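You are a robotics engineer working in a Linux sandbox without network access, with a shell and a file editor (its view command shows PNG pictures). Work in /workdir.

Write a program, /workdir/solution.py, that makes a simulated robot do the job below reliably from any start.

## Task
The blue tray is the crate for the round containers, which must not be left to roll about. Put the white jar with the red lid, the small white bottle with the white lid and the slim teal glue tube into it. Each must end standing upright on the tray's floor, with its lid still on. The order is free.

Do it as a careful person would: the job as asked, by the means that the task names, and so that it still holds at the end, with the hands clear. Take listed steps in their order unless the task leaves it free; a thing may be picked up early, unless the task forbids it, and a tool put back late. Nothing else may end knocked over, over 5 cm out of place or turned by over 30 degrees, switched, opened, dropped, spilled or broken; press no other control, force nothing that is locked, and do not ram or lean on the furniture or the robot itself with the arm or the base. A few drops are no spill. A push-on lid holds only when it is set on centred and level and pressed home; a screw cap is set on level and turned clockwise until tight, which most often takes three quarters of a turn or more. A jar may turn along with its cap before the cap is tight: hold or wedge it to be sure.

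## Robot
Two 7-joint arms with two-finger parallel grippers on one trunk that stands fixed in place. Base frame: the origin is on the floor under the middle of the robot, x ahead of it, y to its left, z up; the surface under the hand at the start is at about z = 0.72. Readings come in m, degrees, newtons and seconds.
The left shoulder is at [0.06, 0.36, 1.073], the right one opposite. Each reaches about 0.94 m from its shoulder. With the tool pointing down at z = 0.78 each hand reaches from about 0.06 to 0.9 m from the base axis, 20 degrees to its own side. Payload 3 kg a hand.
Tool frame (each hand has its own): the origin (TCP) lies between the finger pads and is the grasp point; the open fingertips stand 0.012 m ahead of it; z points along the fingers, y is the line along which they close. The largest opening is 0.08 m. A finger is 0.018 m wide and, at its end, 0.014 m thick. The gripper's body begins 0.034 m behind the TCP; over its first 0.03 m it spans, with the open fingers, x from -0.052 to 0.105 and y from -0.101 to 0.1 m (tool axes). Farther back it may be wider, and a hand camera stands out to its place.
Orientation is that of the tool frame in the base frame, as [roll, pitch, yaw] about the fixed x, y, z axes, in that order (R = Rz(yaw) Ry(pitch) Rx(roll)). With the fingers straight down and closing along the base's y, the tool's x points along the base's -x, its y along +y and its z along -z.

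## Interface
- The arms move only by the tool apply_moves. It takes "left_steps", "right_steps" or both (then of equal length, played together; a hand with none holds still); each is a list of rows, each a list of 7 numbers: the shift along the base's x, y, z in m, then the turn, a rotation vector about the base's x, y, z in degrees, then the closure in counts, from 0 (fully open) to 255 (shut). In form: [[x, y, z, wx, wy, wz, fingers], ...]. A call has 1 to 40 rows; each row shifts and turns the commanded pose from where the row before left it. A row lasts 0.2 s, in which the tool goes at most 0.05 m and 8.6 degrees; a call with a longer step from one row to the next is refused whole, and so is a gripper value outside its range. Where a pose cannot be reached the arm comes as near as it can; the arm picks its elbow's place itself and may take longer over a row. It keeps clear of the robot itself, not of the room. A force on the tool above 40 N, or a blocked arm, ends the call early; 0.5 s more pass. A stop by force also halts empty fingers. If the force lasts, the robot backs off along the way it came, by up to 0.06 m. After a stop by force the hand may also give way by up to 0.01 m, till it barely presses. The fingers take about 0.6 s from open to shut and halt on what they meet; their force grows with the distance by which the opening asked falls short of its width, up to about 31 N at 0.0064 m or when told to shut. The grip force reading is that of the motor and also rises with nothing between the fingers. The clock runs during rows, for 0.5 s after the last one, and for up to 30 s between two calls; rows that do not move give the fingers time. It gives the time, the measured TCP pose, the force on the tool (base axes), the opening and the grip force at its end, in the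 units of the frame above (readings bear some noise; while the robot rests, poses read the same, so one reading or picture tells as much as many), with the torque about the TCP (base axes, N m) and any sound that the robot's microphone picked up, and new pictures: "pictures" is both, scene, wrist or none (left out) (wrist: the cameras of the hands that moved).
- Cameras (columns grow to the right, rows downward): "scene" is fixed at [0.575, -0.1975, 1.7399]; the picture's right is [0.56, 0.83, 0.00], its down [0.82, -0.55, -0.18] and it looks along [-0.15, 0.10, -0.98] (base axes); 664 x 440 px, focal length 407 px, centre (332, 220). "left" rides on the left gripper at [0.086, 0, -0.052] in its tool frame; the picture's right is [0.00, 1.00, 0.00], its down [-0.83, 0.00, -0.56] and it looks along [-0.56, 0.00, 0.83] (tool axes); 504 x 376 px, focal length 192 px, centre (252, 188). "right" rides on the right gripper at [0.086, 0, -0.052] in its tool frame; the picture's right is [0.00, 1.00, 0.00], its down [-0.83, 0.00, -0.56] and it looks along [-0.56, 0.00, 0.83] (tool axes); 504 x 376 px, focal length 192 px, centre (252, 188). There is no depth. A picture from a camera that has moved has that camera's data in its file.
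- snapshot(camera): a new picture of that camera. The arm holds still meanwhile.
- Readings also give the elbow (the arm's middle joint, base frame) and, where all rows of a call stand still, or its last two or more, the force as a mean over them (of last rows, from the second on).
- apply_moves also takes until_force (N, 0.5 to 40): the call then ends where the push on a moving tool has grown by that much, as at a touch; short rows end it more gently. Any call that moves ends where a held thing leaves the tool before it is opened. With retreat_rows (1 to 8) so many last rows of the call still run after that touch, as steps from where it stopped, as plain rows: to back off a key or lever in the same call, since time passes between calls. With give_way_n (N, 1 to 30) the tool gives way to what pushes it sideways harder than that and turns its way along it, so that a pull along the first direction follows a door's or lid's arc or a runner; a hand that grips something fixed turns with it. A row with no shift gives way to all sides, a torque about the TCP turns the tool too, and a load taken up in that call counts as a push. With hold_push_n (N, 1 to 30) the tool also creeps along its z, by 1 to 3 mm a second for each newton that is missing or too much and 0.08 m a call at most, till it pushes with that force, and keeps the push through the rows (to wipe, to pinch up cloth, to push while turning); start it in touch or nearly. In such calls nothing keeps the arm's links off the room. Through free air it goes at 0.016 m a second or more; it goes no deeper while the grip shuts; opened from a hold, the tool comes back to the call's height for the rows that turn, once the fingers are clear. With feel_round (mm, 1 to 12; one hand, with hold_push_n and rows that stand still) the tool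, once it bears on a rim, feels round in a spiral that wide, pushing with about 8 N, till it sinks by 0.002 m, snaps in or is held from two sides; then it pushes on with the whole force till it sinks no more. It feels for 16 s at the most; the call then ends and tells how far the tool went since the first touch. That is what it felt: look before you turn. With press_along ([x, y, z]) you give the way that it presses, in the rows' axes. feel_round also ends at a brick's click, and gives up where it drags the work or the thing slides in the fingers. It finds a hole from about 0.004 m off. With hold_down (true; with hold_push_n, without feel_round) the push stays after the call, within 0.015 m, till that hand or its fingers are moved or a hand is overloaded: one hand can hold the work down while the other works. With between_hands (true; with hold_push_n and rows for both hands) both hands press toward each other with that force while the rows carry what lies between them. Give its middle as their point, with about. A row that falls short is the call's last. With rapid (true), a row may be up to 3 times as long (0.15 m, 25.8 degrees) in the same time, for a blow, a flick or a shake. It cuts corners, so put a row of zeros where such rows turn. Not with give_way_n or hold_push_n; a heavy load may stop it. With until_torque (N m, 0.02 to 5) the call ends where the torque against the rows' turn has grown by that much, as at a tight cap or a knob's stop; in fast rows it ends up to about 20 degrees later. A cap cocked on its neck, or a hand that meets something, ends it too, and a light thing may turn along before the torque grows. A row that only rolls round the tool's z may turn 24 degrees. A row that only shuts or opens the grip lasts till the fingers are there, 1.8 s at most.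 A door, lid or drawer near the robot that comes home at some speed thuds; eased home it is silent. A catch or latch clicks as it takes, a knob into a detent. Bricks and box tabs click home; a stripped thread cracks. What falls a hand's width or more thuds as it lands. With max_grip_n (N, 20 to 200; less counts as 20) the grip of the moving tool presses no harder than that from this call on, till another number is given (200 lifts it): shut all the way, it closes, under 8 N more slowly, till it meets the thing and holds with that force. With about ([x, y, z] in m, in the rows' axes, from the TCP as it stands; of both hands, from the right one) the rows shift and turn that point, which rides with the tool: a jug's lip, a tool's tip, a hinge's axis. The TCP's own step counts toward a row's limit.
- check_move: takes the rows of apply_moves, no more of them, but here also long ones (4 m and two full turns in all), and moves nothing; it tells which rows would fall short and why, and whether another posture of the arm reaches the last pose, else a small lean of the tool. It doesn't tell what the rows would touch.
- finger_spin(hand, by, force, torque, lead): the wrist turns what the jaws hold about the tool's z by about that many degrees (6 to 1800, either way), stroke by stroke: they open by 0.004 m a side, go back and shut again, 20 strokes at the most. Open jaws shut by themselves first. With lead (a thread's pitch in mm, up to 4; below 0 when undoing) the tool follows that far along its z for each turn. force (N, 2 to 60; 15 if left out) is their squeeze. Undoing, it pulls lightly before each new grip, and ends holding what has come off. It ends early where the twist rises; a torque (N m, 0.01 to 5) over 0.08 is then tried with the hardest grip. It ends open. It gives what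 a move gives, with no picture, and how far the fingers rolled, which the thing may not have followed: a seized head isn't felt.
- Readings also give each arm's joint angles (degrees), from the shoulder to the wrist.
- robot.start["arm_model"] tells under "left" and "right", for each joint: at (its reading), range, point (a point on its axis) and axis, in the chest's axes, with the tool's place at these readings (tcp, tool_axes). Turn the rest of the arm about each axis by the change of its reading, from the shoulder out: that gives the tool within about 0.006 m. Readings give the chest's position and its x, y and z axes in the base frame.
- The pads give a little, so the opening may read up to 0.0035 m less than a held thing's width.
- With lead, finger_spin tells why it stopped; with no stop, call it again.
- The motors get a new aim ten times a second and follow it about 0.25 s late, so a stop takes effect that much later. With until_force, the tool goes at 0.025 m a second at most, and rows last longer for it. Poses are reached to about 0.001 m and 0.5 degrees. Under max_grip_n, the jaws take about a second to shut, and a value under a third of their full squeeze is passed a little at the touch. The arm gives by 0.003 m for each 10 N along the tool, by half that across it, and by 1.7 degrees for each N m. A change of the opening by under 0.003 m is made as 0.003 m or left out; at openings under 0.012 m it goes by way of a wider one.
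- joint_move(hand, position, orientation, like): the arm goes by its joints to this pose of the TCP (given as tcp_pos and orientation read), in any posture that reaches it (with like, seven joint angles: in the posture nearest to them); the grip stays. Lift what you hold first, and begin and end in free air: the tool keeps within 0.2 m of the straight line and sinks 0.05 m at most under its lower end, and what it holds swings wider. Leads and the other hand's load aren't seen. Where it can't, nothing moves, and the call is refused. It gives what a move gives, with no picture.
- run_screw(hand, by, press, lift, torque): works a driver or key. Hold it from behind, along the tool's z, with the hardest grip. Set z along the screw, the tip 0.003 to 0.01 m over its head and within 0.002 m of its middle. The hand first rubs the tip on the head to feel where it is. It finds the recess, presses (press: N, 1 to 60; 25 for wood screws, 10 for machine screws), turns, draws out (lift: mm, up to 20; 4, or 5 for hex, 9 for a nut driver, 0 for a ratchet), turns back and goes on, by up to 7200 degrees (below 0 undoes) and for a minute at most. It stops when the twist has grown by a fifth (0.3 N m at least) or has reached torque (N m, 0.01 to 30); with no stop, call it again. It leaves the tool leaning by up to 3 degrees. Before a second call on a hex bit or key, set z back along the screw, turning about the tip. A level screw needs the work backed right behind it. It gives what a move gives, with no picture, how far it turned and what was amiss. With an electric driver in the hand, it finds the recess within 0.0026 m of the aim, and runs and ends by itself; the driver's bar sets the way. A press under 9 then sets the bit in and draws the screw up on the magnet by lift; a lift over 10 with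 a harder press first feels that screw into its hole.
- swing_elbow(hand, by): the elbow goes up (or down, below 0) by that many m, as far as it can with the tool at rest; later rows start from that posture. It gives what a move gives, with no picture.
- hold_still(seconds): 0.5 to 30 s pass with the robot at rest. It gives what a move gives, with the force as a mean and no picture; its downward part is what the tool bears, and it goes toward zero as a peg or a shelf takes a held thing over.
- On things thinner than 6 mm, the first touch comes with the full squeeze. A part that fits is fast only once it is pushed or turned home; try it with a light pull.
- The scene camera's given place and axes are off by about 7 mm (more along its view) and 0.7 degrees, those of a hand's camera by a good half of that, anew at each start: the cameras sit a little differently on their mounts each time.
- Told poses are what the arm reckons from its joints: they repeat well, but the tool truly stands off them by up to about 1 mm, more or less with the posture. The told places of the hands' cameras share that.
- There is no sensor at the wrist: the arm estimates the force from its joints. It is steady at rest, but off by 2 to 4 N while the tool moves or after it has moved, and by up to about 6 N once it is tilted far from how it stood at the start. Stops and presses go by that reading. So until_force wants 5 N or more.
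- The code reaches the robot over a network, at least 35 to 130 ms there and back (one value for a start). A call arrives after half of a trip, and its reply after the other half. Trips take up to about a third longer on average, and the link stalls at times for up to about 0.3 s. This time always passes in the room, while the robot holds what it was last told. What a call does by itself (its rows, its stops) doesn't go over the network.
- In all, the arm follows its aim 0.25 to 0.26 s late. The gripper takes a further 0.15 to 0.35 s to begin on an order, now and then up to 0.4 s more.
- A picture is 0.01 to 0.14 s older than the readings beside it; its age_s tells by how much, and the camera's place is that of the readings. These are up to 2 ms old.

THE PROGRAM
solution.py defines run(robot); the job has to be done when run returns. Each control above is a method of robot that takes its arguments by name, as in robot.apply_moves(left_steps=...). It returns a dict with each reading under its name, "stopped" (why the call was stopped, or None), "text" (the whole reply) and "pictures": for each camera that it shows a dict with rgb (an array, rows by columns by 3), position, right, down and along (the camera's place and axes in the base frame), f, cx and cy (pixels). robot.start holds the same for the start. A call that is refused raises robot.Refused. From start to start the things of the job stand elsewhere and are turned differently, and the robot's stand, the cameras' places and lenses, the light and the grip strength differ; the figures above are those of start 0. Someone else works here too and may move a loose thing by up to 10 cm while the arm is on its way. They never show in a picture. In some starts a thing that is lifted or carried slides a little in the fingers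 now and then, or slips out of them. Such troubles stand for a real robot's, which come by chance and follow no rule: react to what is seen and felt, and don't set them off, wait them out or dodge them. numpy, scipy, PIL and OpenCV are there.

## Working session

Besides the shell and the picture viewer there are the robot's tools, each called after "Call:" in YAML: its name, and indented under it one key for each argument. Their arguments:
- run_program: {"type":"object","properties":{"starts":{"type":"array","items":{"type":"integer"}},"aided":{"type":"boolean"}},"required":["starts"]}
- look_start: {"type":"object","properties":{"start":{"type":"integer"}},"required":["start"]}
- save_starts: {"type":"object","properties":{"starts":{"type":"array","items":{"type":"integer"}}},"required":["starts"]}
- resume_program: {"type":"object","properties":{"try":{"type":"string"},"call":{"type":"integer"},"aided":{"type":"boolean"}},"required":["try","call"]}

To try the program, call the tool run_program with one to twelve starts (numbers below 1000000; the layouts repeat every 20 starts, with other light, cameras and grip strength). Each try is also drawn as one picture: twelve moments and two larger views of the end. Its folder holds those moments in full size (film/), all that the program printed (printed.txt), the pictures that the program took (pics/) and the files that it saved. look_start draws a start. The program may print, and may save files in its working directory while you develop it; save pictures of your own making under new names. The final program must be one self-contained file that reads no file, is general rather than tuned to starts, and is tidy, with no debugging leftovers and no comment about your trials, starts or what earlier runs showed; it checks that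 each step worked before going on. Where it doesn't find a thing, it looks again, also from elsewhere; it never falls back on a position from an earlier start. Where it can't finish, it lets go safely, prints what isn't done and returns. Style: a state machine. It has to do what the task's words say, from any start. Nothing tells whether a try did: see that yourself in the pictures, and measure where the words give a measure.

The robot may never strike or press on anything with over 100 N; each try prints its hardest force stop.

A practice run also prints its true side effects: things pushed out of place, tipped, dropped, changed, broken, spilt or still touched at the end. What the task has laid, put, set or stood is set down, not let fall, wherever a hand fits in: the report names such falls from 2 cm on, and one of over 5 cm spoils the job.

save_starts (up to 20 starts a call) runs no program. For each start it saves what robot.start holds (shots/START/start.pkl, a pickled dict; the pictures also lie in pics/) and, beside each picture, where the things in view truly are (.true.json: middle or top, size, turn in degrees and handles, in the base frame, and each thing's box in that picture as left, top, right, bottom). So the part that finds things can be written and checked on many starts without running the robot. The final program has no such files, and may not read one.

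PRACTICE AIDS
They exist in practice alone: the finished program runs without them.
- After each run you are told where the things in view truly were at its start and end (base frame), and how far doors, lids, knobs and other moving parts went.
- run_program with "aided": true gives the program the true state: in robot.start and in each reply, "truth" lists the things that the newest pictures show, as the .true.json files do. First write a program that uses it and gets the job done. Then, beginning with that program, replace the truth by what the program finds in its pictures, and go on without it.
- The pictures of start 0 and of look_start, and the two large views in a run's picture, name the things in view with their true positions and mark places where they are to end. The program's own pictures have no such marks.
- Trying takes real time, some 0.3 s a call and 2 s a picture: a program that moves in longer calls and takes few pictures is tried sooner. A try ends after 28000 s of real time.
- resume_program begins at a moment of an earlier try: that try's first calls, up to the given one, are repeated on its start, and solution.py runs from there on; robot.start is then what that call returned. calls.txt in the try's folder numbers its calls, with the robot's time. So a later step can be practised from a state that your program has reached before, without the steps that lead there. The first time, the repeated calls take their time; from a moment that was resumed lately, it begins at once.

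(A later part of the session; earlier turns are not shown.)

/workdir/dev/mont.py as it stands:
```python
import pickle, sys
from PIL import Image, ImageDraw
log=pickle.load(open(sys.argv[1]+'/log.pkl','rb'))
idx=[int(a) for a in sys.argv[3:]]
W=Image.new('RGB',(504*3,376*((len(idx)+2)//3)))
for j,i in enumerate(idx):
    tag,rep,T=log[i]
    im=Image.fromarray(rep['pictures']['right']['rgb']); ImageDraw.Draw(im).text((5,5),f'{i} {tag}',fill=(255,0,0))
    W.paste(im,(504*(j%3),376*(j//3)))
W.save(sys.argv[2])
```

Call:
run_program:
  starts: [2,3,4,5,6,7,8,9]
  aided: true

```text
start 2: the program ran to its end; ended at 67 s after 40 calls; force stops 0; side effects: none; picture: runs/003_start2/film.png
truly, at the start (base frame, m): bead pot middle [0.481, 0.187, 0.754], turned -90.0 degrees; sorting tray top [0.67, -0.123, 0.724], turned -164.0 degrees; pill bottle middle [0.481, 0.037, 0.745], turned -90.0 degrees; glue stick middle [0.538, 0.068, 0.768], turned -43.0 degrees; bead pot lid middle [0.481, 0.187, 0.785], turned -90.0 degrees; clip box middle [0.655, 0.278, 0.733], turned -10.0 degrees; long toy block middle [0.68, 0.36, 0.735], turned -65.0 degrees; sorting tray middle [0.67, -0.123, 0.74], turned -164.0 degrees; kitchen scale tare button middle [0.664, 0.08, 0.739], slid to -0.0 (shut 0.0, open 0.002); kitchen scale middle [0.75, 0.135, 0.729], turned -90.0 degrees; pill bottle lid middle [0.481, 0.037, 0.767], turned -90.0 degrees; checker board middle [0.825, 0.35, 0.725], turned -86.0 degrees
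truly, at the end (base frame, m): bead pot middle [0.723, -0.16, 0.758], turned -74.0 degrees; sorting tray top [0.67, -0.123, 0.724], turned -164.0 degrees; pill bottle middle [0.611, -0.118, 0.749], turned -74.0 degrees; glue stick middle [0.7, -0.031, 0.772], turned -27.0 degrees
truly, parts that move: kitchen scale tare button slides from 0 (shut) to 2 (open) mm: -0 at the start, -0 to -0 on the way, -0 at the end; console power switch turns from -22 (shut) to 22 (open) degrees: -22 at the start, -22 to -22 on the way, -22 at the end; CLR button slides from 0 (shut) to 2 (open) mm: -0 at the start, -0 to -0 on the way, -0 at the end; CAL button slides from 0 (shut) to 2 (open) mm: -0 at the start, -0 to -0 on the way, -0 at the end; SCAN button slides from 0 (shut) to 2 (open) mm: -0 at the start, -0 to -0 on the way, -0 at the end

start 3: the program ran to its end; ended at 71 s after 40 calls; force stops 0; side effects: none; picture: runs/003_start3/film.png
truly, at the start (base frame, m): bead pot middle [0.481, 0.087, 0.754], turned -90.0 degrees; sorting tray top [0.805, -0.244, 0.724], turned -88.0 degrees; pill bottle middle [0.481, -0.063, 0.745], turned -90.0 degrees; glue stick middle [0.577, -0.118, 0.768], turned -13.0 degrees; bead pot lid middle [0.481, 0.087, 0.785], turned -90.0 degrees; clip box middle [0.655, 0.178, 0.733], turned -10.0 degrees; kitchen scale tare button middle [0.664, -0.02, 0.739], slid to -0.0 (shut 0.0, open 0.002); pill bottle lid middle [0.481, -0.063, 0.767], turned -90.0 degrees; long toy block middle [0.68, 0.26, 0.735], turned -65.0 degrees; kitchen scale middle [0.75, 0.035, 0.729], turned -90.0 degrees; checker board middle [0.825, 0.25, 0.725], turned -86.0 degrees; sorting tray middle [0.805, -0.244, 0.74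], turned -88.0 degrees; CAL button middle [0.972, 0.13, 0.771], slid to -0.0 (shut 0.0, open 0.002); CLR button middle [0.972, 0.08, 0.771], slid to -0.0 (shut 0.0, open 0.002)
truly, at the end (base frame, m): bead pot middle [0.802, -0.213, 0.758], turned -87.0 degrees; sorting tray top [0.803, -0.25, 0.724], turned -87.0 degrees; pill bottle middle [0.721, -0.298, 0.749], turned -87.0 degrees; glue stick middle [0.863, -0.288, 0.772], turned -10.0 degrees
truly, parts that move: kitchen scale tare button slides from 0 (shut) to 2 (open) mm: -0 at the start, -0 to -0 on the way, -0 at the end; CAL button slides from 0 (shut) to 2 (open) mm: -0 at the start, -0 to -0 on the way, -0 at the end; CLR button slides from 0 (shut) to 2 (open) mm: -0 at the start, -0 to -0 on the way, -0 at the end; console power switch turns from -22 (shut) to 22 (open) degrees: -22 at the start, -22 to -22 on the way, -22 at the end; SCAN button slides from 0 (shut) to 2 (open) mm: -0 at the start, -0 to -0 on the way, -0 at the end

start 4: the program ran to its end; ended at 67 s after 40 calls; force stops 0; side effects: none; picture: runs/003_start4/film.png
truly, at the start (base frame, m): bead pot middle [0.431, 0.137, 0.754], turned -90.0 degrees; sorting tray top [0.591, -0.176, 0.724], turned 171.0 degrees; pill bottle middle [0.431, -0.013, 0.745], turned -90.0 degrees; glue stick middle [0.405, 0.033, 0.768], turned -85.0 degrees; bead pot lid middle [0.431, 0.137, 0.785], turned -90.0 degrees; kitchen scale tare button middle [0.614, 0.03, 0.739], slid to -0.0 (shut 0.0, open 0.002); clip box middle [0.605, 0.228, 0.733], turned -10.0 degrees; kitchen scale middle [0.7, 0.085, 0.729], turned -90.0 degrees; sorting tray middle [0.591, -0.176, 0.74], turned 171.0 degrees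; long toy block middle [0.63, 0.31, 0.735], turned -65.0 degrees; pill bottle lid middle [0.431, -0.013, 0.767], turned -90.0 degrees; checker board middle [0.775, 0.3, 0.725], turned -86.0 degrees; CLR button middle [0.922, 0.13, 0.771], slid to -0.0 (shut 0.0, open 0.002); CAL button middle [0.922, 0.18, 0.771], slid to -0.0 (shut 0.0, open 0.002); SCAN button middle [0.922, 0.23, 0.771], slid to -0.0 (shut 0.0, open 0.002)
truly, at the end (base frame, m): bead pot middle [0.622, -0.231, 0.758], turned -107.0 degrees; sorting tray top [0.591, -0.176, 0.724], turned 170.0 degrees; pill bottle middle [0.54, -0.147, 0.749], turned -99.0 degrees; glue stick middle [0.659, -0.106, 0.772], turned -94.0 degrees; bead pot lid middle [0.622, -0.231, 0.789], turned -107.0 degrees; pill bottle lid middle [0.54, -0.147, 0.771], turned -99.0 degrees
truly, parts that move: kitchen scale tare button slides from 0 (shut) to 2 (open) mm: -0 at the start, -0 to -0 on the way, -0 at the end; CLR button slides from 0 (shut) to 2 (open) mm: -0 at the start, -0 to -0 on the way, -0 at the end; CAL button slides from 0 (shut) to 2 (open) mm: -0 at the start, -0 to -0 on the way, -0 at the end; SCAN button slides from 0 (shut) to 2 (open) mm: -0 at the start, -0 to -0 on the way, -0 at the end; console power switch turns from -22 (shut) to 22 (open) degrees: -22 at the start, -22 to -22 on the way, -22 at the end

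start 5: the program ran to its end; ended at 69 s after 40 calls; force stops 0; side effects: pill bottle tipped; glue stick bin4 tipped; picture: runs/003_start5/film.png
truly, at the start (base frame, m): bead pot middle [0.431, 0.137, 0.754], turned -90.0 degrees; sorting tray top [0.786, -0.153, 0.724], turned 175.0 degrees; pill bottle middle [0.431, -0.013, 0.745], turned -90.0 degrees; glue stick middle [0.348, -0.135, 0.768], turned 120.0 degrees; bead pot lid middle [0.431, 0.137, 0.785], turned -90.0 degrees; clip box middle [0.605, 0.228, 0.733], turned -10.0 degrees; kitchen scale tare button middle [0.614, 0.03, 0.739], slid to -0.0 (shut 0.0, open 0.002); pill bottle lid middle [0.431, -0.013, 0.767], turned -90.0 degrees; long toy block middle [0.63, 0.31, 0.735], turned -65.0 degrees; sorting tray middle [0.786, -0.153, 0.74], turned 175.0 degrees; kitchen scale middle [0.7, 0.085, 0.729], turned -90.0 degrees; checker board middle [0.775, 0.3, 0.725], turned -86.0 degrees; camera console plug middle [0.943, -0.185, 0.786], turned -90.0 degrees
truly, at the end (base frame, m): bead pot middle [0.823, -0.206, 0.758], turned -95.0 degrees; sorting tray top [0.787, -0.153, 0.724], turned 175.0 degrees; pill bottle middle [0.774, -0.084, 0.742], turned 95.0 degrees; glue stick middle [0.729, -0.167, 0.736], turned -162.0 degrees
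truly, parts that move: kitchen scale tare button slides from 0 (shut) to 2 (open) mm: -0 at the start, -0 to -0 on the way, -0 at the end; console power switch turns from -22 (shut) to 22 (open) degrees: -22 at the start, -22 to -22 on the way, -22 at the end; CLR button slides from 0 (shut) to 2 (open) mm: -0 at the start, -0 to -0 on the way, -0 at the end; CAL button slides from 0 (shut) to 2 (open) mm: -0 at the start, -0 to -0 on the way, -0 at the end; SCAN button slides from 0 (shut) to 2 (open) mm: -0 at the start, -0 to -0 on the way, -0 at the end

start 6: the program ran to its end; ended at 70 s after 40 calls; force stops 0; side effects: none; picture: runs/003_start6/film.png
truly, at the start (base frame, m): bead pot middle [0.481, 0.137, 0.754], turned -90.0 degrees; sorting tray top [0.769, -0.175, 0.724], turned -73.0 degrees; pill bottle middle [0.481, -0.013, 0.745], turned -90.0 degrees; glue stick middle [0.448, -0.248, 0.768], turned 67.0 degrees; bead pot lid middle [0.481, 0.137, 0.785], turned -90.0 degrees; pill bottle lid middle [0.481, -0.013, 0.767], turned -90.0 degrees; clip box middle [0.655, 0.228, 0.733], turned -10.0 degrees; kitchen scale tare button middle [0.664, 0.03, 0.739], slid to -0.0 (shut 0.0, open 0.002); kitchen scale middle [0.75, 0.085, 0.729], turned -90.0 degrees; long toy block middle [0.68, 0.31, 0.735], turned -65.0 degrees; sorting tray middle [0.769, -0.175, 0.74], turned -73.0 degrees; checker board middle [0.825, 0.3, 0.725], turned -86.0 degrees
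truly, at the end (base frame, m): bead pot middle [0.758, -0.145, 0.758], turned -72.0 degrees; sorting tray top [0.769, -0.18, 0.724], turned -72.0 degrees; pill bottle middle [0.701, -0.248, 0.749], turned -72.0 degrees; glue stick middle [0.854, -0.208, 0.772], turned 84.0 degrees
truly, parts that move: kitchen scale tare button slides from 0 (shut) to 2 (open) mm: -0 at the start, -0 to -0 on the way, -0 at the end; console power switch turns from -22 (shut) to 22 (open) degrees: -22 at the start, -22 to -22 on the way, -22 at the end; CLR button slides from 0 (shut) to 2 (open) mm: -0 at the start, -0 to -0 on the way, -0 at the end; CAL button slides from 0 (shut) to 2 (open) mm: -0 at the start, -0 to -0 on the way, -0 at the end; SCAN button slides from 0 (shut) to 2 (open) mm: -0 at the start, -0 to -0 on the way, -0 at the end

start 7: the program ran to its end; ended at 73 s after 40 calls; force stops 0; side effects: glue stick bin4 was dropped, not set down; picture: runs/003_start7/film.png
truly, at the start (base frame, m): bead pot middle [0.481, 0.187, 0.754], turned -90.0 degrees; sorting tray top [0.805, -0.129, 0.724], turned -95.0 degrees; pill bottle middle [0.481, 0.037, 0.745], turned -90.0 degrees; glue stick middle [0.386, -0.167, 0.768], turned -124.0 degrees; bead pot lid middle [0.481, 0.187, 0.785], turned -90.0 degrees; pill bottle lid middle [0.481, 0.037, 0.767], turned -90.0 degrees; kitchen scale tare button middle [0.664, 0.08, 0.739], slid to -0.0 (shut 0.0, open 0.002); clip box middle [0.655, 0.278, 0.733], turned -10.0 degrees; kitchen scale middle [0.75, 0.135, 0.729], turned -90.0 degrees; sorting tray middle [0.805, -0.129, 0.74], turned -95.0 degrees; long toy block middle [0.68, 0.36, 0.735], turned -65.0 degrees
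truly, at the end (base frame, m): bead pot middle [0.806, -0.097, 0.758], turned -94.0 degrees; sorting tray top [0.803, -0.134, 0.724], turned -94.0 degrees; pill bottle middle [0.715, -0.17, 0.749], turned -95.0 degrees; glue stick middle [0.848, -0.194, 0.772], turned -127.0 degrees
truly, parts that move: kitchen scale tare button slides from 0 (shut) to 2 (open) mm: -0 at the start, -0 to -0 on the way, -0 at the end; CLR button slides from 0 (shut) to 2 (open) mm: -0 at the start, -0 to -0 on the way, -0 at the end; CAL button slides from 0 (shut) to 2 (open) mm: -0 at the start, -0 to -0 on the way, -0 at the end; console power switch turns from -22 (shut) to 22 (open) degrees: -22 at the start, -22 to -22 on the way, -22 at the end; SCAN button slides from 0 (shut) to 2 (open) mm: -0 at the start, -0 to -0 on the way, -0 at the end

start 8: the program ran to its end; ended at 69 s after 40 calls; force stops 0; side effects: none; picture: runs/003_start8/film.png
truly, at the start (base frame, m): bead pot middle [0.431, 0.087, 0.754], turned -90.0 degrees; sorting tray top [0.685, -0.205, 0.724], turned -89.0 degrees; pill bottle middle [0.431, -0.063, 0.745], turned -90.0 degrees; glue stick middle [0.384, -0.045, 0.768], turned 158.0 degrees; bead pot lid middle [0.431, 0.087, 0.785], turned -90.0 degrees; sorting tray middle [0.685, -0.205, 0.74], turned -89.0 degrees; clip box middle [0.605, 0.178, 0.733], turned -10.0 degrees; pill bottle lid middle [0.431, -0.063, 0.767], turned -90.0 degrees; kitchen scale tare button middle [0.614, -0.02, 0.739], slid to -0.0 (shut 0.0, open 0.002); long toy block middle [0.63, 0.26, 0.735], turned -65.0 degrees; kitchen scale middle [0.7, 0.035, 0.729], turned -90.0 degrees; checker board middle [0.775, 0.25, 0.725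], turned -86.0 degrees; camera console plug middle [0.943, -0.235, 0.786], turned -90.0 degrees
truly, at the end (base frame, m): bead pot middle [0.683, -0.172, 0.758], turned -88.0 degrees; sorting tray top [0.683, -0.209, 0.724], turned -88.0 degrees; pill bottle middle [0.601, -0.256, 0.749], turned -88.0 degrees; glue stick middle [0.77, -0.261, 0.772], turned 160.0 degrees; pill bottle lid middle [0.601, -0.256, 0.771], turned -88.0 degrees
truly, parts that move: kitchen scale tare button slides from 0 (shut) to 2 (open) mm: -0 at the start, -0 to -0 on the way, -0 at the end; console power switch turns from -22 (shut) to 22 (open) degrees: -22 at the start, -22 to -22 on the way, -22 at the end; CLR button slides from 0 (shut) to 2 (open) mm: -0 at the start, -0 to -0 on the way, -0 at the end; CAL button slides from 0 (shut) to 2 (open) mm: -0 at the start, -0 to -0 on the way, -0 at the end; SCAN button slides from 0 (shut) to 2 (open) mm: -0 at the start, -0 to -0 on the way, -0 at the end

start 9: the program ran to its end; ended at 74 s after 40 calls; force stops 0; side effects: pill bottle tipped; glue stick bin4 tipped; bead pot tipped; glue stick bin4 on the floor; sorting tray was pushed out of place; sorting tray was dropped, not set down; picture: runs/003_start9/film.png
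truly, at the start (base frame, m): bead pot middle [0.431, 0.137, 0.754], turned -90.0 degrees; sorting tray top [0.592, -0.169, 0.724], turned 95.0 degrees; pill bottle middle [0.431, -0.013, 0.745], turned -90.0 degrees; glue stick middle [0.417, -0.066, 0.768], turned 66.0 degrees; clip box middle [0.605, 0.228, 0.733], turned -10.0 degrees; bead pot lid middle [0.431, 0.137, 0.785], turned -90.0 degrees; long toy block middle [0.63, 0.31, 0.735], turned -65.0 degrees; sorting tray middle [0.592, -0.169, 0.74], turned 95.0 degrees; kitchen scale middle [0.7, 0.085, 0.729], turned -90.0 degrees; kitchen scale tare button middle [0.614, 0.03, 0.739], slid to -0.0 (shut 0.0, open 0.002); pill bottle lid middle [0.431, -0.013, 0.767], turned -90.0 degrees; checker board middle [0.775, 0.3, 0.725], turned -86.0 degrees; CAL button middle [0.922, 0.18, 0.771], slid to -0.0 (shut 0.0, open 0.002); SCAN button middle [0.922, 0.23, 0.771], slid to -0.0 (shut 0.0, open 0.002); CLR button middle [0.922, 0.13, 0.771], slid to -0.0 (shut 0.0, open 0.002)
truly, at the end (base frame, m): bead pot middle [1.06, -0.304, 0.03], turned 20.0 degrees; sorting tray top [0.9, -0.194, 0.004], turned -25.0 degrees; pill bottle middle [0.281, -0.765, 0.018], turned 97.0 degrees; glue stick middle [0.655, -0.513, 0.013], turned -7.0 degrees
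truly, parts that move: kitchen scale tare button slides from 0 (shut) to 2 (open) mm: -0 at the start, -0 to -0 on the way, -0 at the end; CAL button slides from 0 (shut) to 2 (open) mm: -0 at the start, -0 to -0 on the way, -0 at the end; SCAN button slides from 0 (shut) to 2 (open) mm: -0 at the start, -0 to -0 on the way, -0 at the end; CLR button slides from 0 (shut) to 2 (open) mm: -0 at the start, -0 to -0 on the way, -0 at the end; console power switch turns from -22 (shut) to 22 (open) degrees: -22 at the start, -22 to -22 on the way, -22 at the end
```

```bash
cd /workdir; for s in 5 9; do echo == $s; sed -e 's/J \[[^]]*\]//' runs/003_start$s/out.txt | cut -c1-190 | sed -n '4,200p' | grep -v "^hover2\|^over" | awk '{ if ($0 ~ /^      /) { if ($0!=prev) print; prev=$0 } else print }'; done
```

```text
== 5
      [('glue', [0.348, -0.135, 0.768], 0), ('bead', [0.431, 0.137, 0.754], 0), ('pill', [0.431, -0.013, 0.745], 0), ('sort', [0.786, -0.153, 0.74], 0)]
survey t 5.9 [0.4203, -0.0798, 1.0503] [-180.0, 0.0, -180.0] F [0.0, 0.1, 0.3] gap 0.08 0.1  stop None []
high glue stick t 7.7 [0.3773, -0.1347, 0.8997] [-180.0, 0.0, -180.0] F [0.2, 0.7, 0.5] gap 0.08 0.0  stop None []
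hover glue stick t 8.9 [0.3484, -0.1353, 0.8465] [-180.0, 0.0, -180.0] F [0.3, 0.3, 0.4] gap 0.08 0.1  stop None []
down glue stick t 11.0 [0.3476, -0.1348, 0.7908] [-180.0, 0.0, -180.0] F [0.5, 0.8, 0.3] gap 0.08 0.1  stop None []
shut t 12.6 [0.3479, -0.1349, 0.7908] [-180.0, 0.0, -180.0] F [0.6, 0.9, 0.3] gap 0.0241 41.1  stop None []
lift t 13.9 [0.3477, -0.1351, 0.8497] [-180.0, 0.0, -180.0] F [-1.3, 1.0, 0.1] gap 0.0241 41.0  stop None []
      [('glue', [0.348, -0.135, 0.827], 0), ('bead', [0.431, 0.137, 0.754], 0), ('pill', [0.431, -0.013, 0.745], 0), ('sort', [0.786, -0.153, 0.74], 0)]
carry t 18.2 [0.8173, -0.0812, 0.8493] [179.9, -0.1, 175.2] F [0.4, 0.6, 0.1] gap 0.0241 40.7  stop None []
      [('glue', [0.817, -0.081, 0.827], 0), ('bead', [0.431, 0.137, 0.754], 0), ('pill', [0.431, -0.013, 0.745], 0), ('sort', [0.786, -0.153, 0.74], 0)]
lower t 19.7 [0.8173, -0.0813, 0.8495] [179.9, 0.0, 175.2] F [0.0, 0.4, -0.3] gap 0.0241 41.1  stop None []
touch t 21.0 [0.819, -0.0828, 0.8446] [179.8, 0.4, 175.2] F [-0.6, -0.4, 0.1] gap 0.0241 40.9  stop None []
      [('glue', [0.819, -0.083, 0.822], 0), ('bead', [0.431, 0.137, 0.754], 0), ('pill', [0.431, -0.013, 0.745], 0), ('sort', [0.786, -0.153, 0.74], 0)]
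open t 22.6 [0.8184, -0.0827, 0.8437] [179.8, 0.3, 175.2] F [0.3, -0.5, 0.9] gap 0.08 0.0  stop None []
up t 24.0 [0.8172, -0.0831, 0.9004] [180.0, -0.1, 175.2] F [-1.7, 0.9, 0.3] gap 0.08 0.0  stop None []
      [('glue', [0.732, -0.166, 0.737], 90), ('bead', [0.431, 0.137, 0.754], 0), ('pill', [0.431, -0.013, 0.745], 0), ('sort', [0.787, -0.153, 0.74], 0)]
high bead pot t 27.2 [0.4617, 0.1376, 0.9005] [-179.7, 0.2, 180.0] F [-1.0, -0.3, -0.3] gap 0.08 0.0  stop None []
hover bead pot t 28.6 [0.4317, 0.1365, 0.8198] [179.7, -0.2, -180.0] F [0.0, 0.8, 0.8] gap 0.08 0.1  stop None []
down bead pot t 30.9 [0.4313, 0.1371, 0.7631] [-179.9, -0.4, -180.0] F [0.1, 1.8, -0.8] gap 0.08 0.1  stop None []
shut t 32.5 [0.4311, 0.1369, 0.7628] [-179.9, -0.4, -180.0] F [-0.4, 1.0, -0.8] gap 0.059 40.9  stop None []
lift t 34.1 [0.4307, 0.1366, 0.8232] [-179.7, 0.1, -180.0] F [0.9, 0.4, -0.1] gap 0.059 41.0  stop None []
      [('glue', [0.732, -0.166, 0.737], 90), ('bead', [0.431, 0.137, 0.814], 1), ('pill', [0.431, -0.013, 0.745], 0), ('sort', [0.787, -0.153, 0.74], 0)]
carry t 38.5 [0.8232, -0.2059, 0.823] [179.7, 0.2, 175.2] F [0.0, 1.3, 0.6] gap 0.059 40.3  stop None []
      [('glue', [0.732, -0.166, 0.737], 90), ('bead', [0.823, -0.206, 0.814], 1), ('pill', [0.431, -0.013, 0.745], 0), ('sort', [0.787, -0.153, 0.74], 0)]
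lower t 40.2 [0.8224, -0.2054, 0.7923] [179.8, 0.1, 175.1] F [-0.4, 0.6, 0.1] gap 0.059 41.3  stop None []
touch t 43.2 [0.8225, -0.2068, 0.767] [179.9, 0.0, 175.1] F [-0.1, 0.5, 0.3] gap 0.059 41.0  stop stopped in row 12 (right hand): the force on the tool changed by as much as was asked; the c
      [('glue', [0.732, -0.166, 0.737], 90), ('bead', [0.823, -0.206, 0.758], 0), ('pill', [0.431, -0.013, 0.745], 0), ('sort', [0.787, -0.153, 0.74], 0)]
open t 44.3 [0.8225, -0.2068, 0.767] [179.9, 0.0, 175.1] F [-0.3, 0.3, -0.1] gap 0.08 0.0  stop None []
up t 46.1 [0.8224, -0.2071, 0.9004] [179.9, 0.1, 175.1] F [0.3, 1.3, 0.1] gap 0.08 0.0  stop None []
high pill bottle t 49.1 [0.4598, -0.0133, 0.8997] [-179.8, -0.2, 179.8] F [-0.1, 0.3, -0.2] gap 0.08 0.0  stop None []
hover pill bottle t 50.4 [0.4312, -0.013, 0.8034] [-180.0, 0.2, -179.8] F [-0.2, 1.7, 0.0] gap 0.08 0.0  stop None []
down pill bottle t 52.6 [0.4305, -0.0125, 0.7463] [179.9, -0.1, 179.9] F [0.1, 1.4, 0.6] gap 0.08 0.0  stop None []
shut t 53.9 [0.4308, -0.0127, 0.7463] [179.9, -0.1, 179.9] F [0.1, 0.6, 0.7] gap 0.0357 41.4  stop None []
lift t 55.3 [0.4308, -0.0126, 0.8064] [-179.8, -0.1, 180.0] F [0.8, 0.6, -0.2] gap 0.0357 40.9  stop None []
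      [('glue', [0.732, -0.166, 0.737], 90), ('bead', [0.823, -0.206, 0.758], 0), ('pill', [0.431, -0.013, 0.805], 0), ('sort', [0.787, -0.153, 0.74], 0)]
carry t 58.3 [0.7342, -0.1291, 0.8066] [179.9, 0.4, 175.2] F [-0.7, 0.8, -0.1] gap 0.0357 41.2  stop None []
      [('glue', [0.732, -0.166, 0.737], 90), ('bead', [0.823, -0.206, 0.758], 0), ('pill', [0.735, -0.129, 0.805], 1), ('sort', [0.787, -0.153, 0.74], 0)]
lower t 60.0 [0.7338, -0.1281, 0.775] [-179.8, -0.2, 174.7] F [0.2, 1.0, 3.4] gap 0.0357 41.2  stop None []
touch t 61.2 [0.7344, -0.1279, 0.7745] [-179.9, -0.2, 174.7] F [0.7, 1.4, 1.2] gap 0.0357 41.0  stop stopped in row 3 (right hand): the force on the tool changed by as much as was asked; the
      [('glue', [0.73, -0.166, 0.736], 90), ('bead', [0.823, -0.206, 0.758], 0), ('pill', [0.735, -0.128, 0.773], 1), ('sort', [0.787, -0.153, 0.74], 0)]
open t 62.6 [0.7334, -0.1286, 0.7743] [179.8, -0.1, 174.7] F [-0.1, 0.6, 0.8] gap 0.08 0.2  stop None []
up t 64.3 [0.7336, -0.1282, 0.8997] [179.8, -0.1, 174.7] F [0.1, 0.6, -0.2] gap 0.08 0.0  stop None []
      [('glue', [0.729, -0.167, 0.736], 90), ('bead', [0.823, -0.206, 0.758], 0), ('pill', [0.774, -0.084, 0.742], 94), ('sort', [0.787, -0.153, 0.74], 0)]
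check t 65.7 [0.7661, -0.1534, 0.9807] [-179.8, 0.1, -179.8] F [0.3, 1.2, -0.6] gap 0.08 0.0  stop None []
end t 69.1 [0.361, -0.4197, 1.0791] [179.8, 0.2, 179.8] F [-0.2, 0.7, 1.0] gap 0.08 0.1  stop None []
== 9
      [('glue', [0.417, -0.066, 0.768], 0), ('bead', [0.431, 0.137, 0.754], 0), ('pill', [0.431, -0.013, 0.745], 0), ('sort', [0.592, -0.169, 0.74], 0)]
survey t 6.0 [0.4195, -0.0797, 1.0497] [180.0, 0.0, -180.0] F [1.1, -2.8, -0.1] gap 0.0801 0.0  stop None []
high glue stick t 7.6 [0.4465, -0.0662, 0.9004] [180.0, 0.0, -180.0] F [1.5, -1.5, 1.5] gap 0.0801 0.1  stop None []
hover glue stick t 8.8 [0.4176, -0.0661, 0.8473] [180.0, 0.0, -180.0] F [1.1, -0.3, -0.5] gap 0.0801 0.1  stop None []
down glue stick t 11.1 [0.4173, -0.0666, 0.7902] [180.0, 0.0, -180.0] F [1.5, -1.7, 1.7] gap 0.0801 0.1  stop None []
shut t 12.5 [0.4173, -0.0668, 0.7902] [180.0, 0.0, -180.0] F [1.5, -1.7, 1.6] gap 0.0241 40.8  stop None []
lift t 13.9 [0.4167, -0.0656, 0.8496] [180.0, 0.0, -180.0] F [0.8, -3.0, -0.2] gap 0.0234 41.4  stop None []
      [('glue', [0.416, -0.066, 0.799], 1), ('bead', [0.431, 0.137, 0.754], 0), ('pill', [0.431, -0.013, 0.745], 0), ('sort', [0.592, -0.169, 0.74], 0)]
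carry t 16.9 [0.681, -0.2164, 0.8503] [-179.7, 0.1, -175.3] F [-0.4, -3.0, 0.9] gap 0.0234 41.5  stop None []
      [('glue', [0.67, -0.218, 0.801], 15), ('bead', [0.431, 0.137, 0.754], 0), ('pill', [0.431, -0.013, 0.745], 0), ('sort', [0.798, -0.24, 0.74], 0)]
lower t 19.9 [0.8635, -0.283, 0.8484] [179.7, 0.1, -176.6] F [3.1, -1.0, 0.7] gap 0.0234 40.8  stop None []
touch t 21.1 [0.8635, -0.2834, 0.8434] [179.7, 0.0, -176.6] F [2.7, -0.7, -0.6] gap 0.0234 41.2  stop None []
      [('glue', [0.839, -0.285, 0.8], 34), ('bead', [0.431, 0.137, 0.754], 0), ('pill', [0.431, -0.013, 0.745], 0), ('sort', [0.802, -0.256, 0.74], 0)]
open t 22.7 [0.8636, -0.2834, 0.8434] [179.7, 0.1, -176.6] F [2.6, -0.7, -0.3] gap 0.0798 0.2  stop None []
up t 24.1 [0.8624, -0.2838, 0.8996] [-179.9, -0.1, -176.6] F [1.7, -1.9, 0.9] gap 0.0798 0.0  stop None []
      [('glue', [0.858, -0.31, 0.737], 90), ('bead', [0.431, 0.137, 0.754], 0), ('pill', [0.431, -0.013, 0.745], 0), ('sort', [0.803, -0.256, 0.74], 0)]
high bead pot t 28.3 [0.4611, 0.1383, 0.8992] [-179.8, 0.1, -179.9] F [0.7, -3.0, 1.7] gap 0.0798 0.0  stop None []
hover bead pot t 29.7 [0.4308, 0.1369, 0.8213] [179.8, 0.2, 179.6] F [2.2, -2.8, 1.0] gap 0.0798 0.1  stop None []
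down bead pot t 31.9 [0.4308, 0.137, 0.7631] [179.9, 0.0, -179.9] F [0.6, -3.0, 0.2] gap 0.0798 0.0  stop None []
shut t 33.6 [0.4312, 0.1367, 0.7635] [179.9, 0.1, -179.9] F [0.3, -3.1, 0.3] gap 0.0592 41.0  stop None []
lift t 35.1 [0.4305, 0.137, 0.8228] [179.9, 0.0, -179.9] F [1.2, -1.5, -0.2] gap 0.0592 41.1  stop None []
      [('glue', [0.858, -0.31, 0.737], 90), ('bead', [0.43, 0.137, 0.813], 0), ('pill', [0.431, -0.013, 0.745], 0), ('sort', [0.803, -0.256, 0.74], 0)]
carry t 39.6 [0.7966, -0.2212, 0.8231] [-179.7, 0.2, -168.3] F [1.9, -2.3, 0.1] gap 0.0577 35.5  stop None []
      [('glue', [0.858, -0.31, 0.737], 90), ('bead', [0.796, -0.221, 0.812], 1), ('pill', [0.431, -0.013, 0.745], 0), ('sort', [0.803, -0.256, 0.74], 0)]
lower t 41.5 [0.7952, -0.2221, 0.7925] [179.9, 0.3, -167.8] F [1.5, -1.0, 1.7] gap 0.0577 35.5  stop None []
touch t 44.4 [0.7966, -0.2215, 0.7687] [179.9, 0.2, -168.3] F [0.9, -1.9, -0.7] gap 0.0577 35.6  stop stopped in row 12 (right hand): the force on the tool changed by as much as was asked; t
      [('glue', [0.858, -0.31, 0.737], 90), ('bead', [0.796, -0.222, 0.758], 0), ('pill', [0.431, -0.013, 0.745], 0), ('sort', [0.803, -0.256, 0.74], 0)]
open t 45.6 [0.7955, -0.2221, 0.769] [-179.8, -0.1, -168.3] F [1.6, -1.7, -0.4] gap 0.0798 0.1  stop None []
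up t 47.4 [0.7956, -0.2217, 0.8997] [179.9, -0.2, -168.3] F [1.4, -0.8, 0.3] gap 0.0798 0.1  stop None []
      [('glue', [0.858, -0.31, 0.737], 90), ('bead', [0.793, -0.213, 0.758], 0), ('pill', [0.431, -0.013, 0.745], 0), ('sort', [0.803, -0.256, 0.74], 0)]
high pill bottle t 50.2 [0.4604, -0.0129, 0.8992] [180.0, 0.3, -179.8] F [1.3, -2.0, -0.8] gap 0.0798 0.1  stop None []
hover pill bottle t 51.6 [0.431, -0.0133, 0.8028] [-179.9, 0.1, 179.7] F [0.9, -2.6, 1.6] gap 0.0798 0.1  stop None []
down pill bottle t 53.9 [0.4313, -0.0131, 0.7464] [179.8, 0.1, -179.9] F [1.9, -2.0, 0.2] gap 0.0798 0.0  stop None []
shut t 55.5 [0.4313, -0.013, 0.7465] [179.8, 0.1, -179.9] F [1.8, -1.7, 0.3] gap 0.0357 40.9  stop None []
lift t 56.9 [0.4298, -0.0128, 0.8057] [-179.9, 0.1, 179.7] F [1.6, -2.3, -0.2] gap 0.0357 41.2  stop None []
      [('glue', [0.858, -0.31, 0.737], 90), ('bead', [0.793, -0.213, 0.758], 0), ('pill', [0.43, -0.013, 0.804], 0), ('sort', [0.803, -0.256, 0.74], 0)]
carry t 60.9 [0.7306, -0.3169, 0.8055] [-180.0, -0.1, -167.8] F [0.1, -2.4, 1.1] gap 0.0347 40.6  stop None []
      [('glue', [0.858, -0.31, 0.737], 90), ('bead', [0.793, -0.213, 0.758], 0), ('pill', [0.731, -0.317, 0.803], 0), ('sort', [0.803, -0.256, 0.74], 0)]
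lower t 62.7 [0.7292, -0.3178, 0.7745] [-180.0, 0.0, -167.9] F [2.5, -0.6, 0.0] gap 0.0347 41.2  stop None []
touch t 65.8 [0.7303, -0.3177, 0.7422] [-180.0, -0.1, -168.5] F [1.6, -2.9, 0.1] gap 0.0347 40.9  stop None []
      [('glue', [0.84, -0.36, 0.697], 90), ('bead', [0.818, -0.369, 0.744], 137), ('pill', [0.73, -0.318, 0.739], 0), ('sort', [0.802, -0.292, 0.74], 29)]
open t 67.4 [0.7304, -0.3183, 0.7433] [179.6, 0.0, -168.6] F [3.5, -3.5, 1.7] gap 0.0798 0.0  stop None []
up t 69.4 [0.7298, -0.3176, 0.8984] [-179.7, 0.1, -168.4] F [1.9, -0.5, -0.4] gap 0.0801 0.1  stop None ['heard: thud, thud, thud, thud']
      [('glue', [0.674, -0.515, 0.013], 90), ('bead', [0.714, -0.709, 0.031], 96), ('pill', [0.376, -0.563, 0.022], 92), ('sort', [0.802, -0.292, 0.74], 29)]
check t 70.8 [0.7817, -0.2918, 0.9799] [180.0, 0.0, -179.9] F [1.0, -2.6, 1.5] gap 0.0801 0.1  stop None []
      [('glue', [0.655, -0.513, 0.013], 90), ('bead', [1.123, -0.718, 0.03], 96), ('pill', [0.283, -0.708, 0.018], 94), ('sort', [0.802, -0.292, 0.74], 29)]
end t 74.2 [0.3606, -0.4202, 1.0792] [180.0, 0.1, -179.9] F [0.8, -0.1, 0.4] gap 0.0801 0.1  stop None []
      [('glue', [0.655, -0.513, 0.013], 90), ('bead', [1.062, -0.305, 0.03], 97), ('pill', [0.281, -0.765, 0.018], 95), ('sort', [0.802, -0.292, 0.74], 29)]
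```

View /workdir/runs/003_start9/film.png

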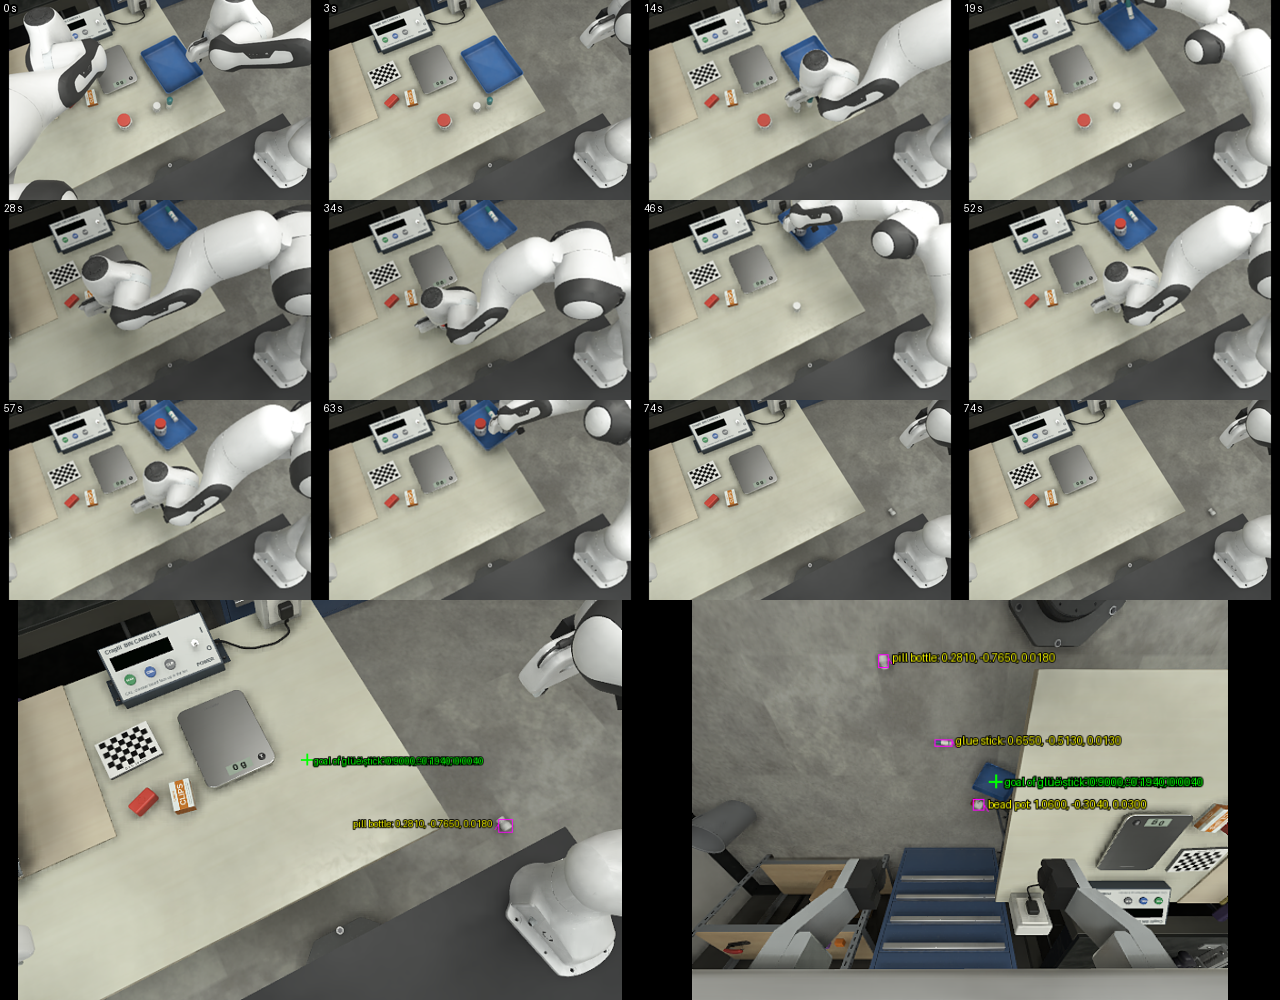

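```bash
cd /workdir; for s in 2 3 4 6 7 8; do echo == $s; grep -E "^(shut|lift|carry|touch)" -A0 runs/003_start$s/out.txt | grep -v '^--' | sed -e 's/F \[[^]]*\]//; s/stop .*//' ; done; python3 dev/mont.py runs/003_start9 dev/a.png 5 6 7 8 12 13 14 19 20
```

```text
== 2
shut t 12.7 [0.5383, 0.0681, 0.79] [180.0, 0.0, -180.0]  gap 0.0241 36.5 J [23.9, 41.8, 18.7, 104.5, -20.8, 37.1, 54.9] 
lift t 14.2 [0.5374, 0.0677, 0.8501] [180.0, 0.0, -180.0]  gap 0.0241 36.3 J [22.2, 34.9, 21.0, 106.1, -17.8, 42.3, 53.1] 
carry t 16.4 [0.7013, -0.0309, 0.8502] [-180.0, -0.1, -164.4]  gap 0.0241 35.9 J [10.4, 48.0, 21.7, 83.1, -20.1, 52.8, 22.1] 
touch t 20.8 [0.7005, -0.0306, 0.7942] [179.9, 0.0, -163.9]  gap 0.0241 35.9 J [11.7, 53.4, 19.8, 81.9, -21.3, 48.4, 22.2] 
shut t 31.7 [0.4807, 0.1868, 0.7625] [-180.0, -0.2, 180.0]  gap 0.0592 35.8 J [36.3, 52.0, 18.7, 90.0, -22.1, 41.7, 64.9] 
lift t 33.3 [0.4811, 0.1868, 0.823] [-180.0, -0.2, 180.0]  gap 0.0592 35.9 J [35.0, 45.3, 20.4, 92.2, -19.9, 46.2, 63.8] 
carry t 37.2 [0.722, -0.159, 0.823] [-180.0, 0.2, -163.9]  gap 0.0592 35.7 J [-0.8, 45.5, 20.9, 92.0, -20.6, 46.1, 12.6] 
touch t 42.0 [0.7223, -0.1597, 0.7665] [180.0, 0.2, -164.0]  gap 0.0592 35.6 J [0.8, 51.7, 18.6, 89.9, -22.0, 41.9, 13.2] 
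shut t 52.0 [0.481, 0.0369, 0.7463] [179.9, 0.2, 179.8]  gap 0.0359 36.7 J [24.1, 40.1, 17.3, 117.1, -25.8, 26.2, 61.1] 
lift t 53.4 [0.4807, 0.037, 0.8057] [-179.9, -0.1, -179.7]  gap 0.0359 36.2 J [21.0, 32.3, 21.4, 119.6, -21.6, 31.9, 57.7] 
carry t 55.7 [0.6122, -0.1187, 0.8058] [-179.8, 0.2, -164.5]  gap 0.0359 36.0 J [0.9, 35.4, 22.4, 114.4, -23.5, 34.3, 23.7] 
touch t 60.2 [0.6116, -0.1191, 0.7503] [-179.8, 0.0, -163.9]  gap 0.0359 36.4 J [3.9, 42.4, 18.7, 112.0, -26.3, 29.8, 25.1] 
== 3
shut t 13.2 [0.5767, -0.1182, 0.7903] [-180.0, 0.0, 180.0]  gap 0.0241 37.6 J [7.9, 32.5, 16.0, 121.2, -18.1, 28.5, 37.5] 
lift t 14.6 [0.5768, -0.1182, 0.8507] [-180.0, 0.0, 180.0]  gap 0.0241 37.8 J [3.9, 24.9, 20.8, 122.6, -15.1, 34.9, 35.4] 
carry t 17.7 [0.8635, -0.2807, 0.8493] [179.8, 0.1, -178.4]  gap 0.0241 38.3 J [1.8, 76.0, 13.0, 28.7, -12.8, 75.9, 6.6] 
touch t 20.6 [0.8632, -0.2838, 0.8422] [179.8, 0.0, -178.0]  gap 0.0241 38.1 J [3.0, 79.3, 9.9, 23.3, -9.8, 77.7, 5.0] 
shut t 32.5 [0.4808, 0.0865, 0.7631] [-180.0, 0.1, 179.7]  gap 0.059 38.3 J [36.5, 40.2, 9.9, 110.7, -12.9, 30.0, 55.6] 
lift t 34.0 [0.4817, 0.0875, 0.823] [179.9, -0.2, -179.8]  gap 0.059 37.6 J [34.8, 33.0, 12.0, 112.3, -10.7, 35.9, 53.5] 
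carry t 37.8 [0.8031, -0.2101, 0.8226] [179.9, 0.1, -178.3]  gap 0.059 38.1 J [6.7, 56.1, 7.0, 69.0, -7.0, 55.2, 12.9] 
touch t 42.6 [0.8041, -0.2093, 0.7671] [179.9, 0.0, -178.4]  gap 0.059 38.0 J [7.2, 62.5, 6.4, 65.9, -7.1, 51.9, 12.9] 
shut t 53.4 [0.4818, -0.0637, 0.7455] [-179.9, -0.1, 179.6]  gap 0.0358 38.4 J [26.0, 32.6, 7.2, 130.8, -13.2, 17.5, 45.1] 
lift t 55.0 [0.481, -0.0625, 0.8061] [-179.9, 0.0, -179.8]  gap 0.0358 37.9 J [23.6, 23.3, 10.4, 133.5, -10.4, 23.9, 42.5] 
carry t 58.2 [0.7219, -0.2919, 0.8056] [180.0, 0.0, -178.0]  gap 0.0358 38.2 J [-1.7, 41.4, 8.3, 99.4, -8.5, 39.8, 9.1] 
touch t 62.8 [0.7223, -0.2922, 0.7493] [179.9, -0.1, -178.0]  gap 0.0358 38.0 J [-1.0, 48.3, 7.2, 96.9, -9.1, 35.4, 9.3] 
== 4
shut t 12.5 [0.4045, 0.033, 0.7899] [179.9, 0.0, -179.8]  gap 0.0239 43.3 J [24.1, 28.4, 21.8, 130.8, -25.0, 24.5, 66.2] 
lift t 14.1 [0.4045, 0.0338, 0.8503] [179.9, 0.0, 179.6]  gap 0.0239 42.8 J [20.0, 19.8, 27.4, 132.5, -17.5, 30.9, 61.5] 
carry t 16.9 [0.6582, -0.1066, 0.8496] [179.9, -0.1, 171.1]  gap 0.0239 43.4 J [5.3, 35.8, 19.1, 104.0, -16.1, 42.9, 41.9] 
touch t 21.2 [0.6582, -0.1058, 0.794] [-179.8, 0.3, 171.1]  gap 0.0239 42.6 J [7.5, 41.8, 16.5, 102.8, -18.4, 37.8, 43.6] 
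shut t 31.9 [0.4315, 0.137, 0.763] [-179.9, -0.3, -180.0]  gap 0.0589 42.0 J [32.8, 43.1, 20.2, 108.1, -25.1, 33.4, 69.3] 
lift t 33.5 [0.4314, 0.1372, 0.8237] [-179.9, -0.3, -180.0]  gap 0.0589 43.5 J [30.6, 35.8, 23.3, 110.3, -21.5, 38.5, 67.1] 
carry t 37.0 [0.6223, -0.2331, 0.8219] [180.0, 0.3, 169.9]  gap 0.0585 40.9 J [-6.1, 29.1, 18.2, 121.0, -16.8, 32.0, 34.3] 
touch t 41.4 [0.6222, -0.2323, 0.7681] [179.8, -0.2, 169.9]  gap 0.0585 40.4 J [-3.7, 36.2, 15.2, 119.0, -19.1, 27.2, 35.8] 
shut t 51.5 [0.4314, -0.013, 0.7458] [179.7, -0.1, 179.8]  gap 0.0357 43.0 J [20.7, 33.7, 17.9, 131.1, -30.7, 18.9, 65.2] 
lift t 53.0 [0.4306, -0.0134, 0.8061] [179.7, -0.1, 179.8]  gap 0.0357 43.0 J [15.4, 24.6, 24.7, 134.4, -23.7, 24.8, 60.0] 
carry t 55.2 [0.5398, -0.1474, 0.806] [-179.4, 0.2, 171.3]  gap 0.0357 42.9 J [1.0, 25.8, 20.8, 130.9, -21.7, 26.5, 48.2] 
touch t 59.8 [0.5403, -0.1475, 0.7498] [179.9, -0.1, 171.2]  gap 0.0357 43.1 J [4.7, 34.0, 15.8, 128.4, -25.4, 20.6, 50.7] 
== 6
shut t 12.8 [0.4477, -0.2478, 0.7897] [-180.0, 0.0, 180.0]  gap 0.0242 41.8 J [4.6, 15.1, 9.0, 153.8, -11.8, 11.5, 24.7] 
lift t 14.3 [0.4484, -0.2477, 0.8505] [-180.0, 0.0, -179.9]  gap 0.0242 42.2 J [1.1, 3.0, 14.7, 155.6, -2.2, 21.6, 17.6] 
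carry t 18.1 [0.8513, -0.2047, 0.8498] [-179.9, -0.1, -163.4]  gap 0.0242 41.9 J [8.8, 78.4, 9.5, 23.8, -9.5, 78.2, -3.9] 
touch t 21.3 [0.8526, -0.2045, 0.8351] [-180.0, 0.3, -163.4]  gap 0.0242 42.2 J [9.8, 77.8, 4.7, 26.9, -4.8, 75.0, -4.6] 
shut t 33.5 [0.481, 0.1359, 0.763] [-180.0, -0.1, -179.9]  gap 0.059 41.5 J [47.3, 44.2, 2.5, 101.7, -3.0, 34.2, 51.4] 
lift t 35.1 [0.4808, 0.1373, 0.8222] [-180.0, -0.1, -179.9]  gap 0.059 42.0 J [47.0, 37.3, 2.9, 103.5, -2.6, 39.4, 51.3] 
carry t 38.7 [0.7593, -0.1412, 0.8236] [-179.9, 0.1, -163.1]  gap 0.059 42.6 J [15.4, 50.4, 2.7, 79.2, -2.8, 50.4, 2.0] 
touch t 43.2 [0.7591, -0.1416, 0.7671] [-180.0, 0.0, -163.1]  gap 0.059 41.9 J [15.4, 56.6, 2.5, 77.0, -3.0, 46.6, 2.0] 
shut t 53.6 [0.4807, -0.0131, 0.7468] [-180.0, 0.5, -180.0]  gap 0.0359 42.2 J [35.8, 34.7, 3.1, 125.3, -6.1, 19.8, 44.0] 
lift t 54.9 [0.4804, -0.0129, 0.8058] [-180.0, -0.1, -179.9]  gap 0.0359 41.6 J [34.3, 26.2, 4.8, 127.5, -4.6, 26.5, 42.6] 
carry t 57.9 [0.7009, -0.2435, 0.8059] [179.8, 0.1, -163.4]  gap 0.0359 42.2 J [5.7, 39.2, 4.9, 103.3, -4.6, 37.6, -3.5] 
touch t 62.6 [0.7014, -0.2427, 0.7512] [179.8, 0.1, -162.9]  gap 0.0359 41.6 J [6.1, 46.0, 4.4, 100.8, -5.3, 33.3, -3.5] 
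== 7
shut t 13.4 [0.386, -0.1675, 0.7898] [-180.0, 0.0, 180.0]  gap 0.0239 45.0 J [13.3, 13.2, 12.9, 157.9, -17.9, 9.6, 43.6] 
lift t 15.0 [0.386, -0.1667, 0.8498] [-180.0, 0.0, 180.0]  gap 0.0239 44.7 J [7.7, -0.1, 22.9, 160.1, 0.2, 20.1, 30.5] 
carry t 19.2 [0.8491, -0.1896, 0.8499] [-180.0, 0.0, 175.3]  gap 0.0239 45.0 J [9.8, 76.4, 8.6, 27.5, -8.7, 76.4, 18.5] 
touch t 22.0 [0.8495, -0.1906, 0.8465] [-180.0, 0.1, 175.3]  gap 0.0239 45.1 J [9.9, 77.8, 8.6, 25.4, -8.6, 77.0, 18.3] 
shut t 34.4 [0.4809, 0.1877, 0.7632] [179.8, -0.1, -179.9]  gap 0.0589 44.4 J [45.9, 50.1, 7.4, 90.7, -8.6, 39.7, 57.3] 
lift t 35.8 [0.4805, 0.1866, 0.8227] [179.8, -0.1, -179.9]  gap 0.0589 45.2 J [45.3, 43.2, 8.2, 93.1, -7.8, 44.2, 56.8] 
carry t 39.7 [0.8071, -0.0935, 0.8227] [-179.7, 0.1, 174.8]  gap 0.0589 44.9 J [18.1, 67.1, 3.3, 48.3, -3.7, 64.7, 26.2] 
touch t 44.5 [0.8087, -0.0941, 0.7673] [180.0, 0.0, 175.1]  gap 0.0589 44.7 J [18.2, 75.2, 3.3, 41.7, -3.5, 63.1, 25.5] 
shut t 55.7 [0.4814, 0.0369, 0.7468] [179.9, 0.2, -179.7]  gap 0.0357 44.8 J [36.6, 38.2, 6.0, 118.0, -9.4, 24.0, 49.6] 
lift t 57.1 [0.4813, 0.0364, 0.8054] [-179.7, -0.1, 179.8]  gap 0.0357 44.8 J [35.5, 30.3, 7.4, 120.2, -7.7, 30.2, 48.9] 
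carry t 60.2 [0.7158, -0.1663, 0.8065] [179.9, 0.5, 175.1]  gap 0.0357 45.0 J [13.3, 43.6, 3.6, 94.8, -3.8, 41.2, 23.7] 
touch t 64.8 [0.7167, -0.1661, 0.751] [179.9, -0.1, 174.6]  gap 0.0357 44.8 J [13.6, 50.5, 3.2, 91.7, -3.8, 37.9, 24.0] 
== 8
shut t 12.1 [0.3841, -0.0453, 0.7904] [179.5, 0.1, 179.9]  gap 0.0242 22.2 J [19.4, 20.8, 20.2, 144.6, -24.1, 16.8, 61.6] 
lift t 13.5 [0.3841, -0.0451, 0.8494] [-179.9, 0.0, -180.0]  gap 0.0242 22.4 J [13.4, 10.4, 28.9, 146.5, -12.1, 24.9, 52.9] 
carry t 17.3 [0.7712, -0.2581, 0.8497] [-179.8, 0.0, -179.2]  gap 0.0242 21.7 J [-4.3, 46.4, 15.8, 84.2, -14.9, 51.5, 15.4] 
touch t 21.9 [0.7713, -0.258, 0.794] [179.9, 0.0, -179.2]  gap 0.0242 22.3 J [-3.3, 52.1, 14.5, 82.8, -15.5, 47.1, 15.6] 
shut t 33.4 [0.4308, 0.0868, 0.7628] [-179.9, 0.4, 179.8]  gap 0.0594 21.3 J [31.0, 37.9, 17.8, 117.6, -24.6, 27.8, 67.5] 
lift t 35.1 [0.4304, 0.0866, 0.8229] [179.8, -0.1, -179.7]  gap 0.0594 22.0 J [27.5, 30.2, 22.2, 119.9, -19.8, 33.3, 63.4] 
carry t 38.6 [0.6839, -0.1695, 0.8234] [-179.8, 0.0, -179.4]  gap 0.0594 21.7 J [0.8, 38.9, 17.4, 102.8, -16.9, 40.9, 26.9] 
touch t 43.2 [0.685, -0.17, 0.767] [179.8, -0.2, -178.7]  gap 0.0594 21.5 J [1.1, 45.8, 16.6, 100.6, -19.7, 36.6, 27.6] 
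shut t 53.5 [0.431, -0.0633, 0.7466] [-179.6, 0.1, 179.9]  gap 0.0362 21.9 J [19.2, 30.2, 14.5, 137.4, -29.9, 15.3, 60.9] 
lift t 54.8 [0.4304, -0.0626, 0.8054] [179.9, -0.1, 179.9]  gap 0.0362 21.7 J [12.3, 20.8, 23.0, 140.7, -21.7, 21.5, 54.3] 
carry t 57.4 [0.6006, -0.2517, 0.8067] [180.0, 0.1, -179.2]  gap 0.0362 22.1 J [-10.1, 28.6, 19.9, 125.7, -19.9, 28.5, 24.4] 
touch t 61.6 [0.6019, -0.2518, 0.7503] [180.0, -0.2, -179.0]  gap 0.0362 22.5 J [-6.6, 36.5, 15.6, 122.9, -23.4, 23.6, 26.7] 
```

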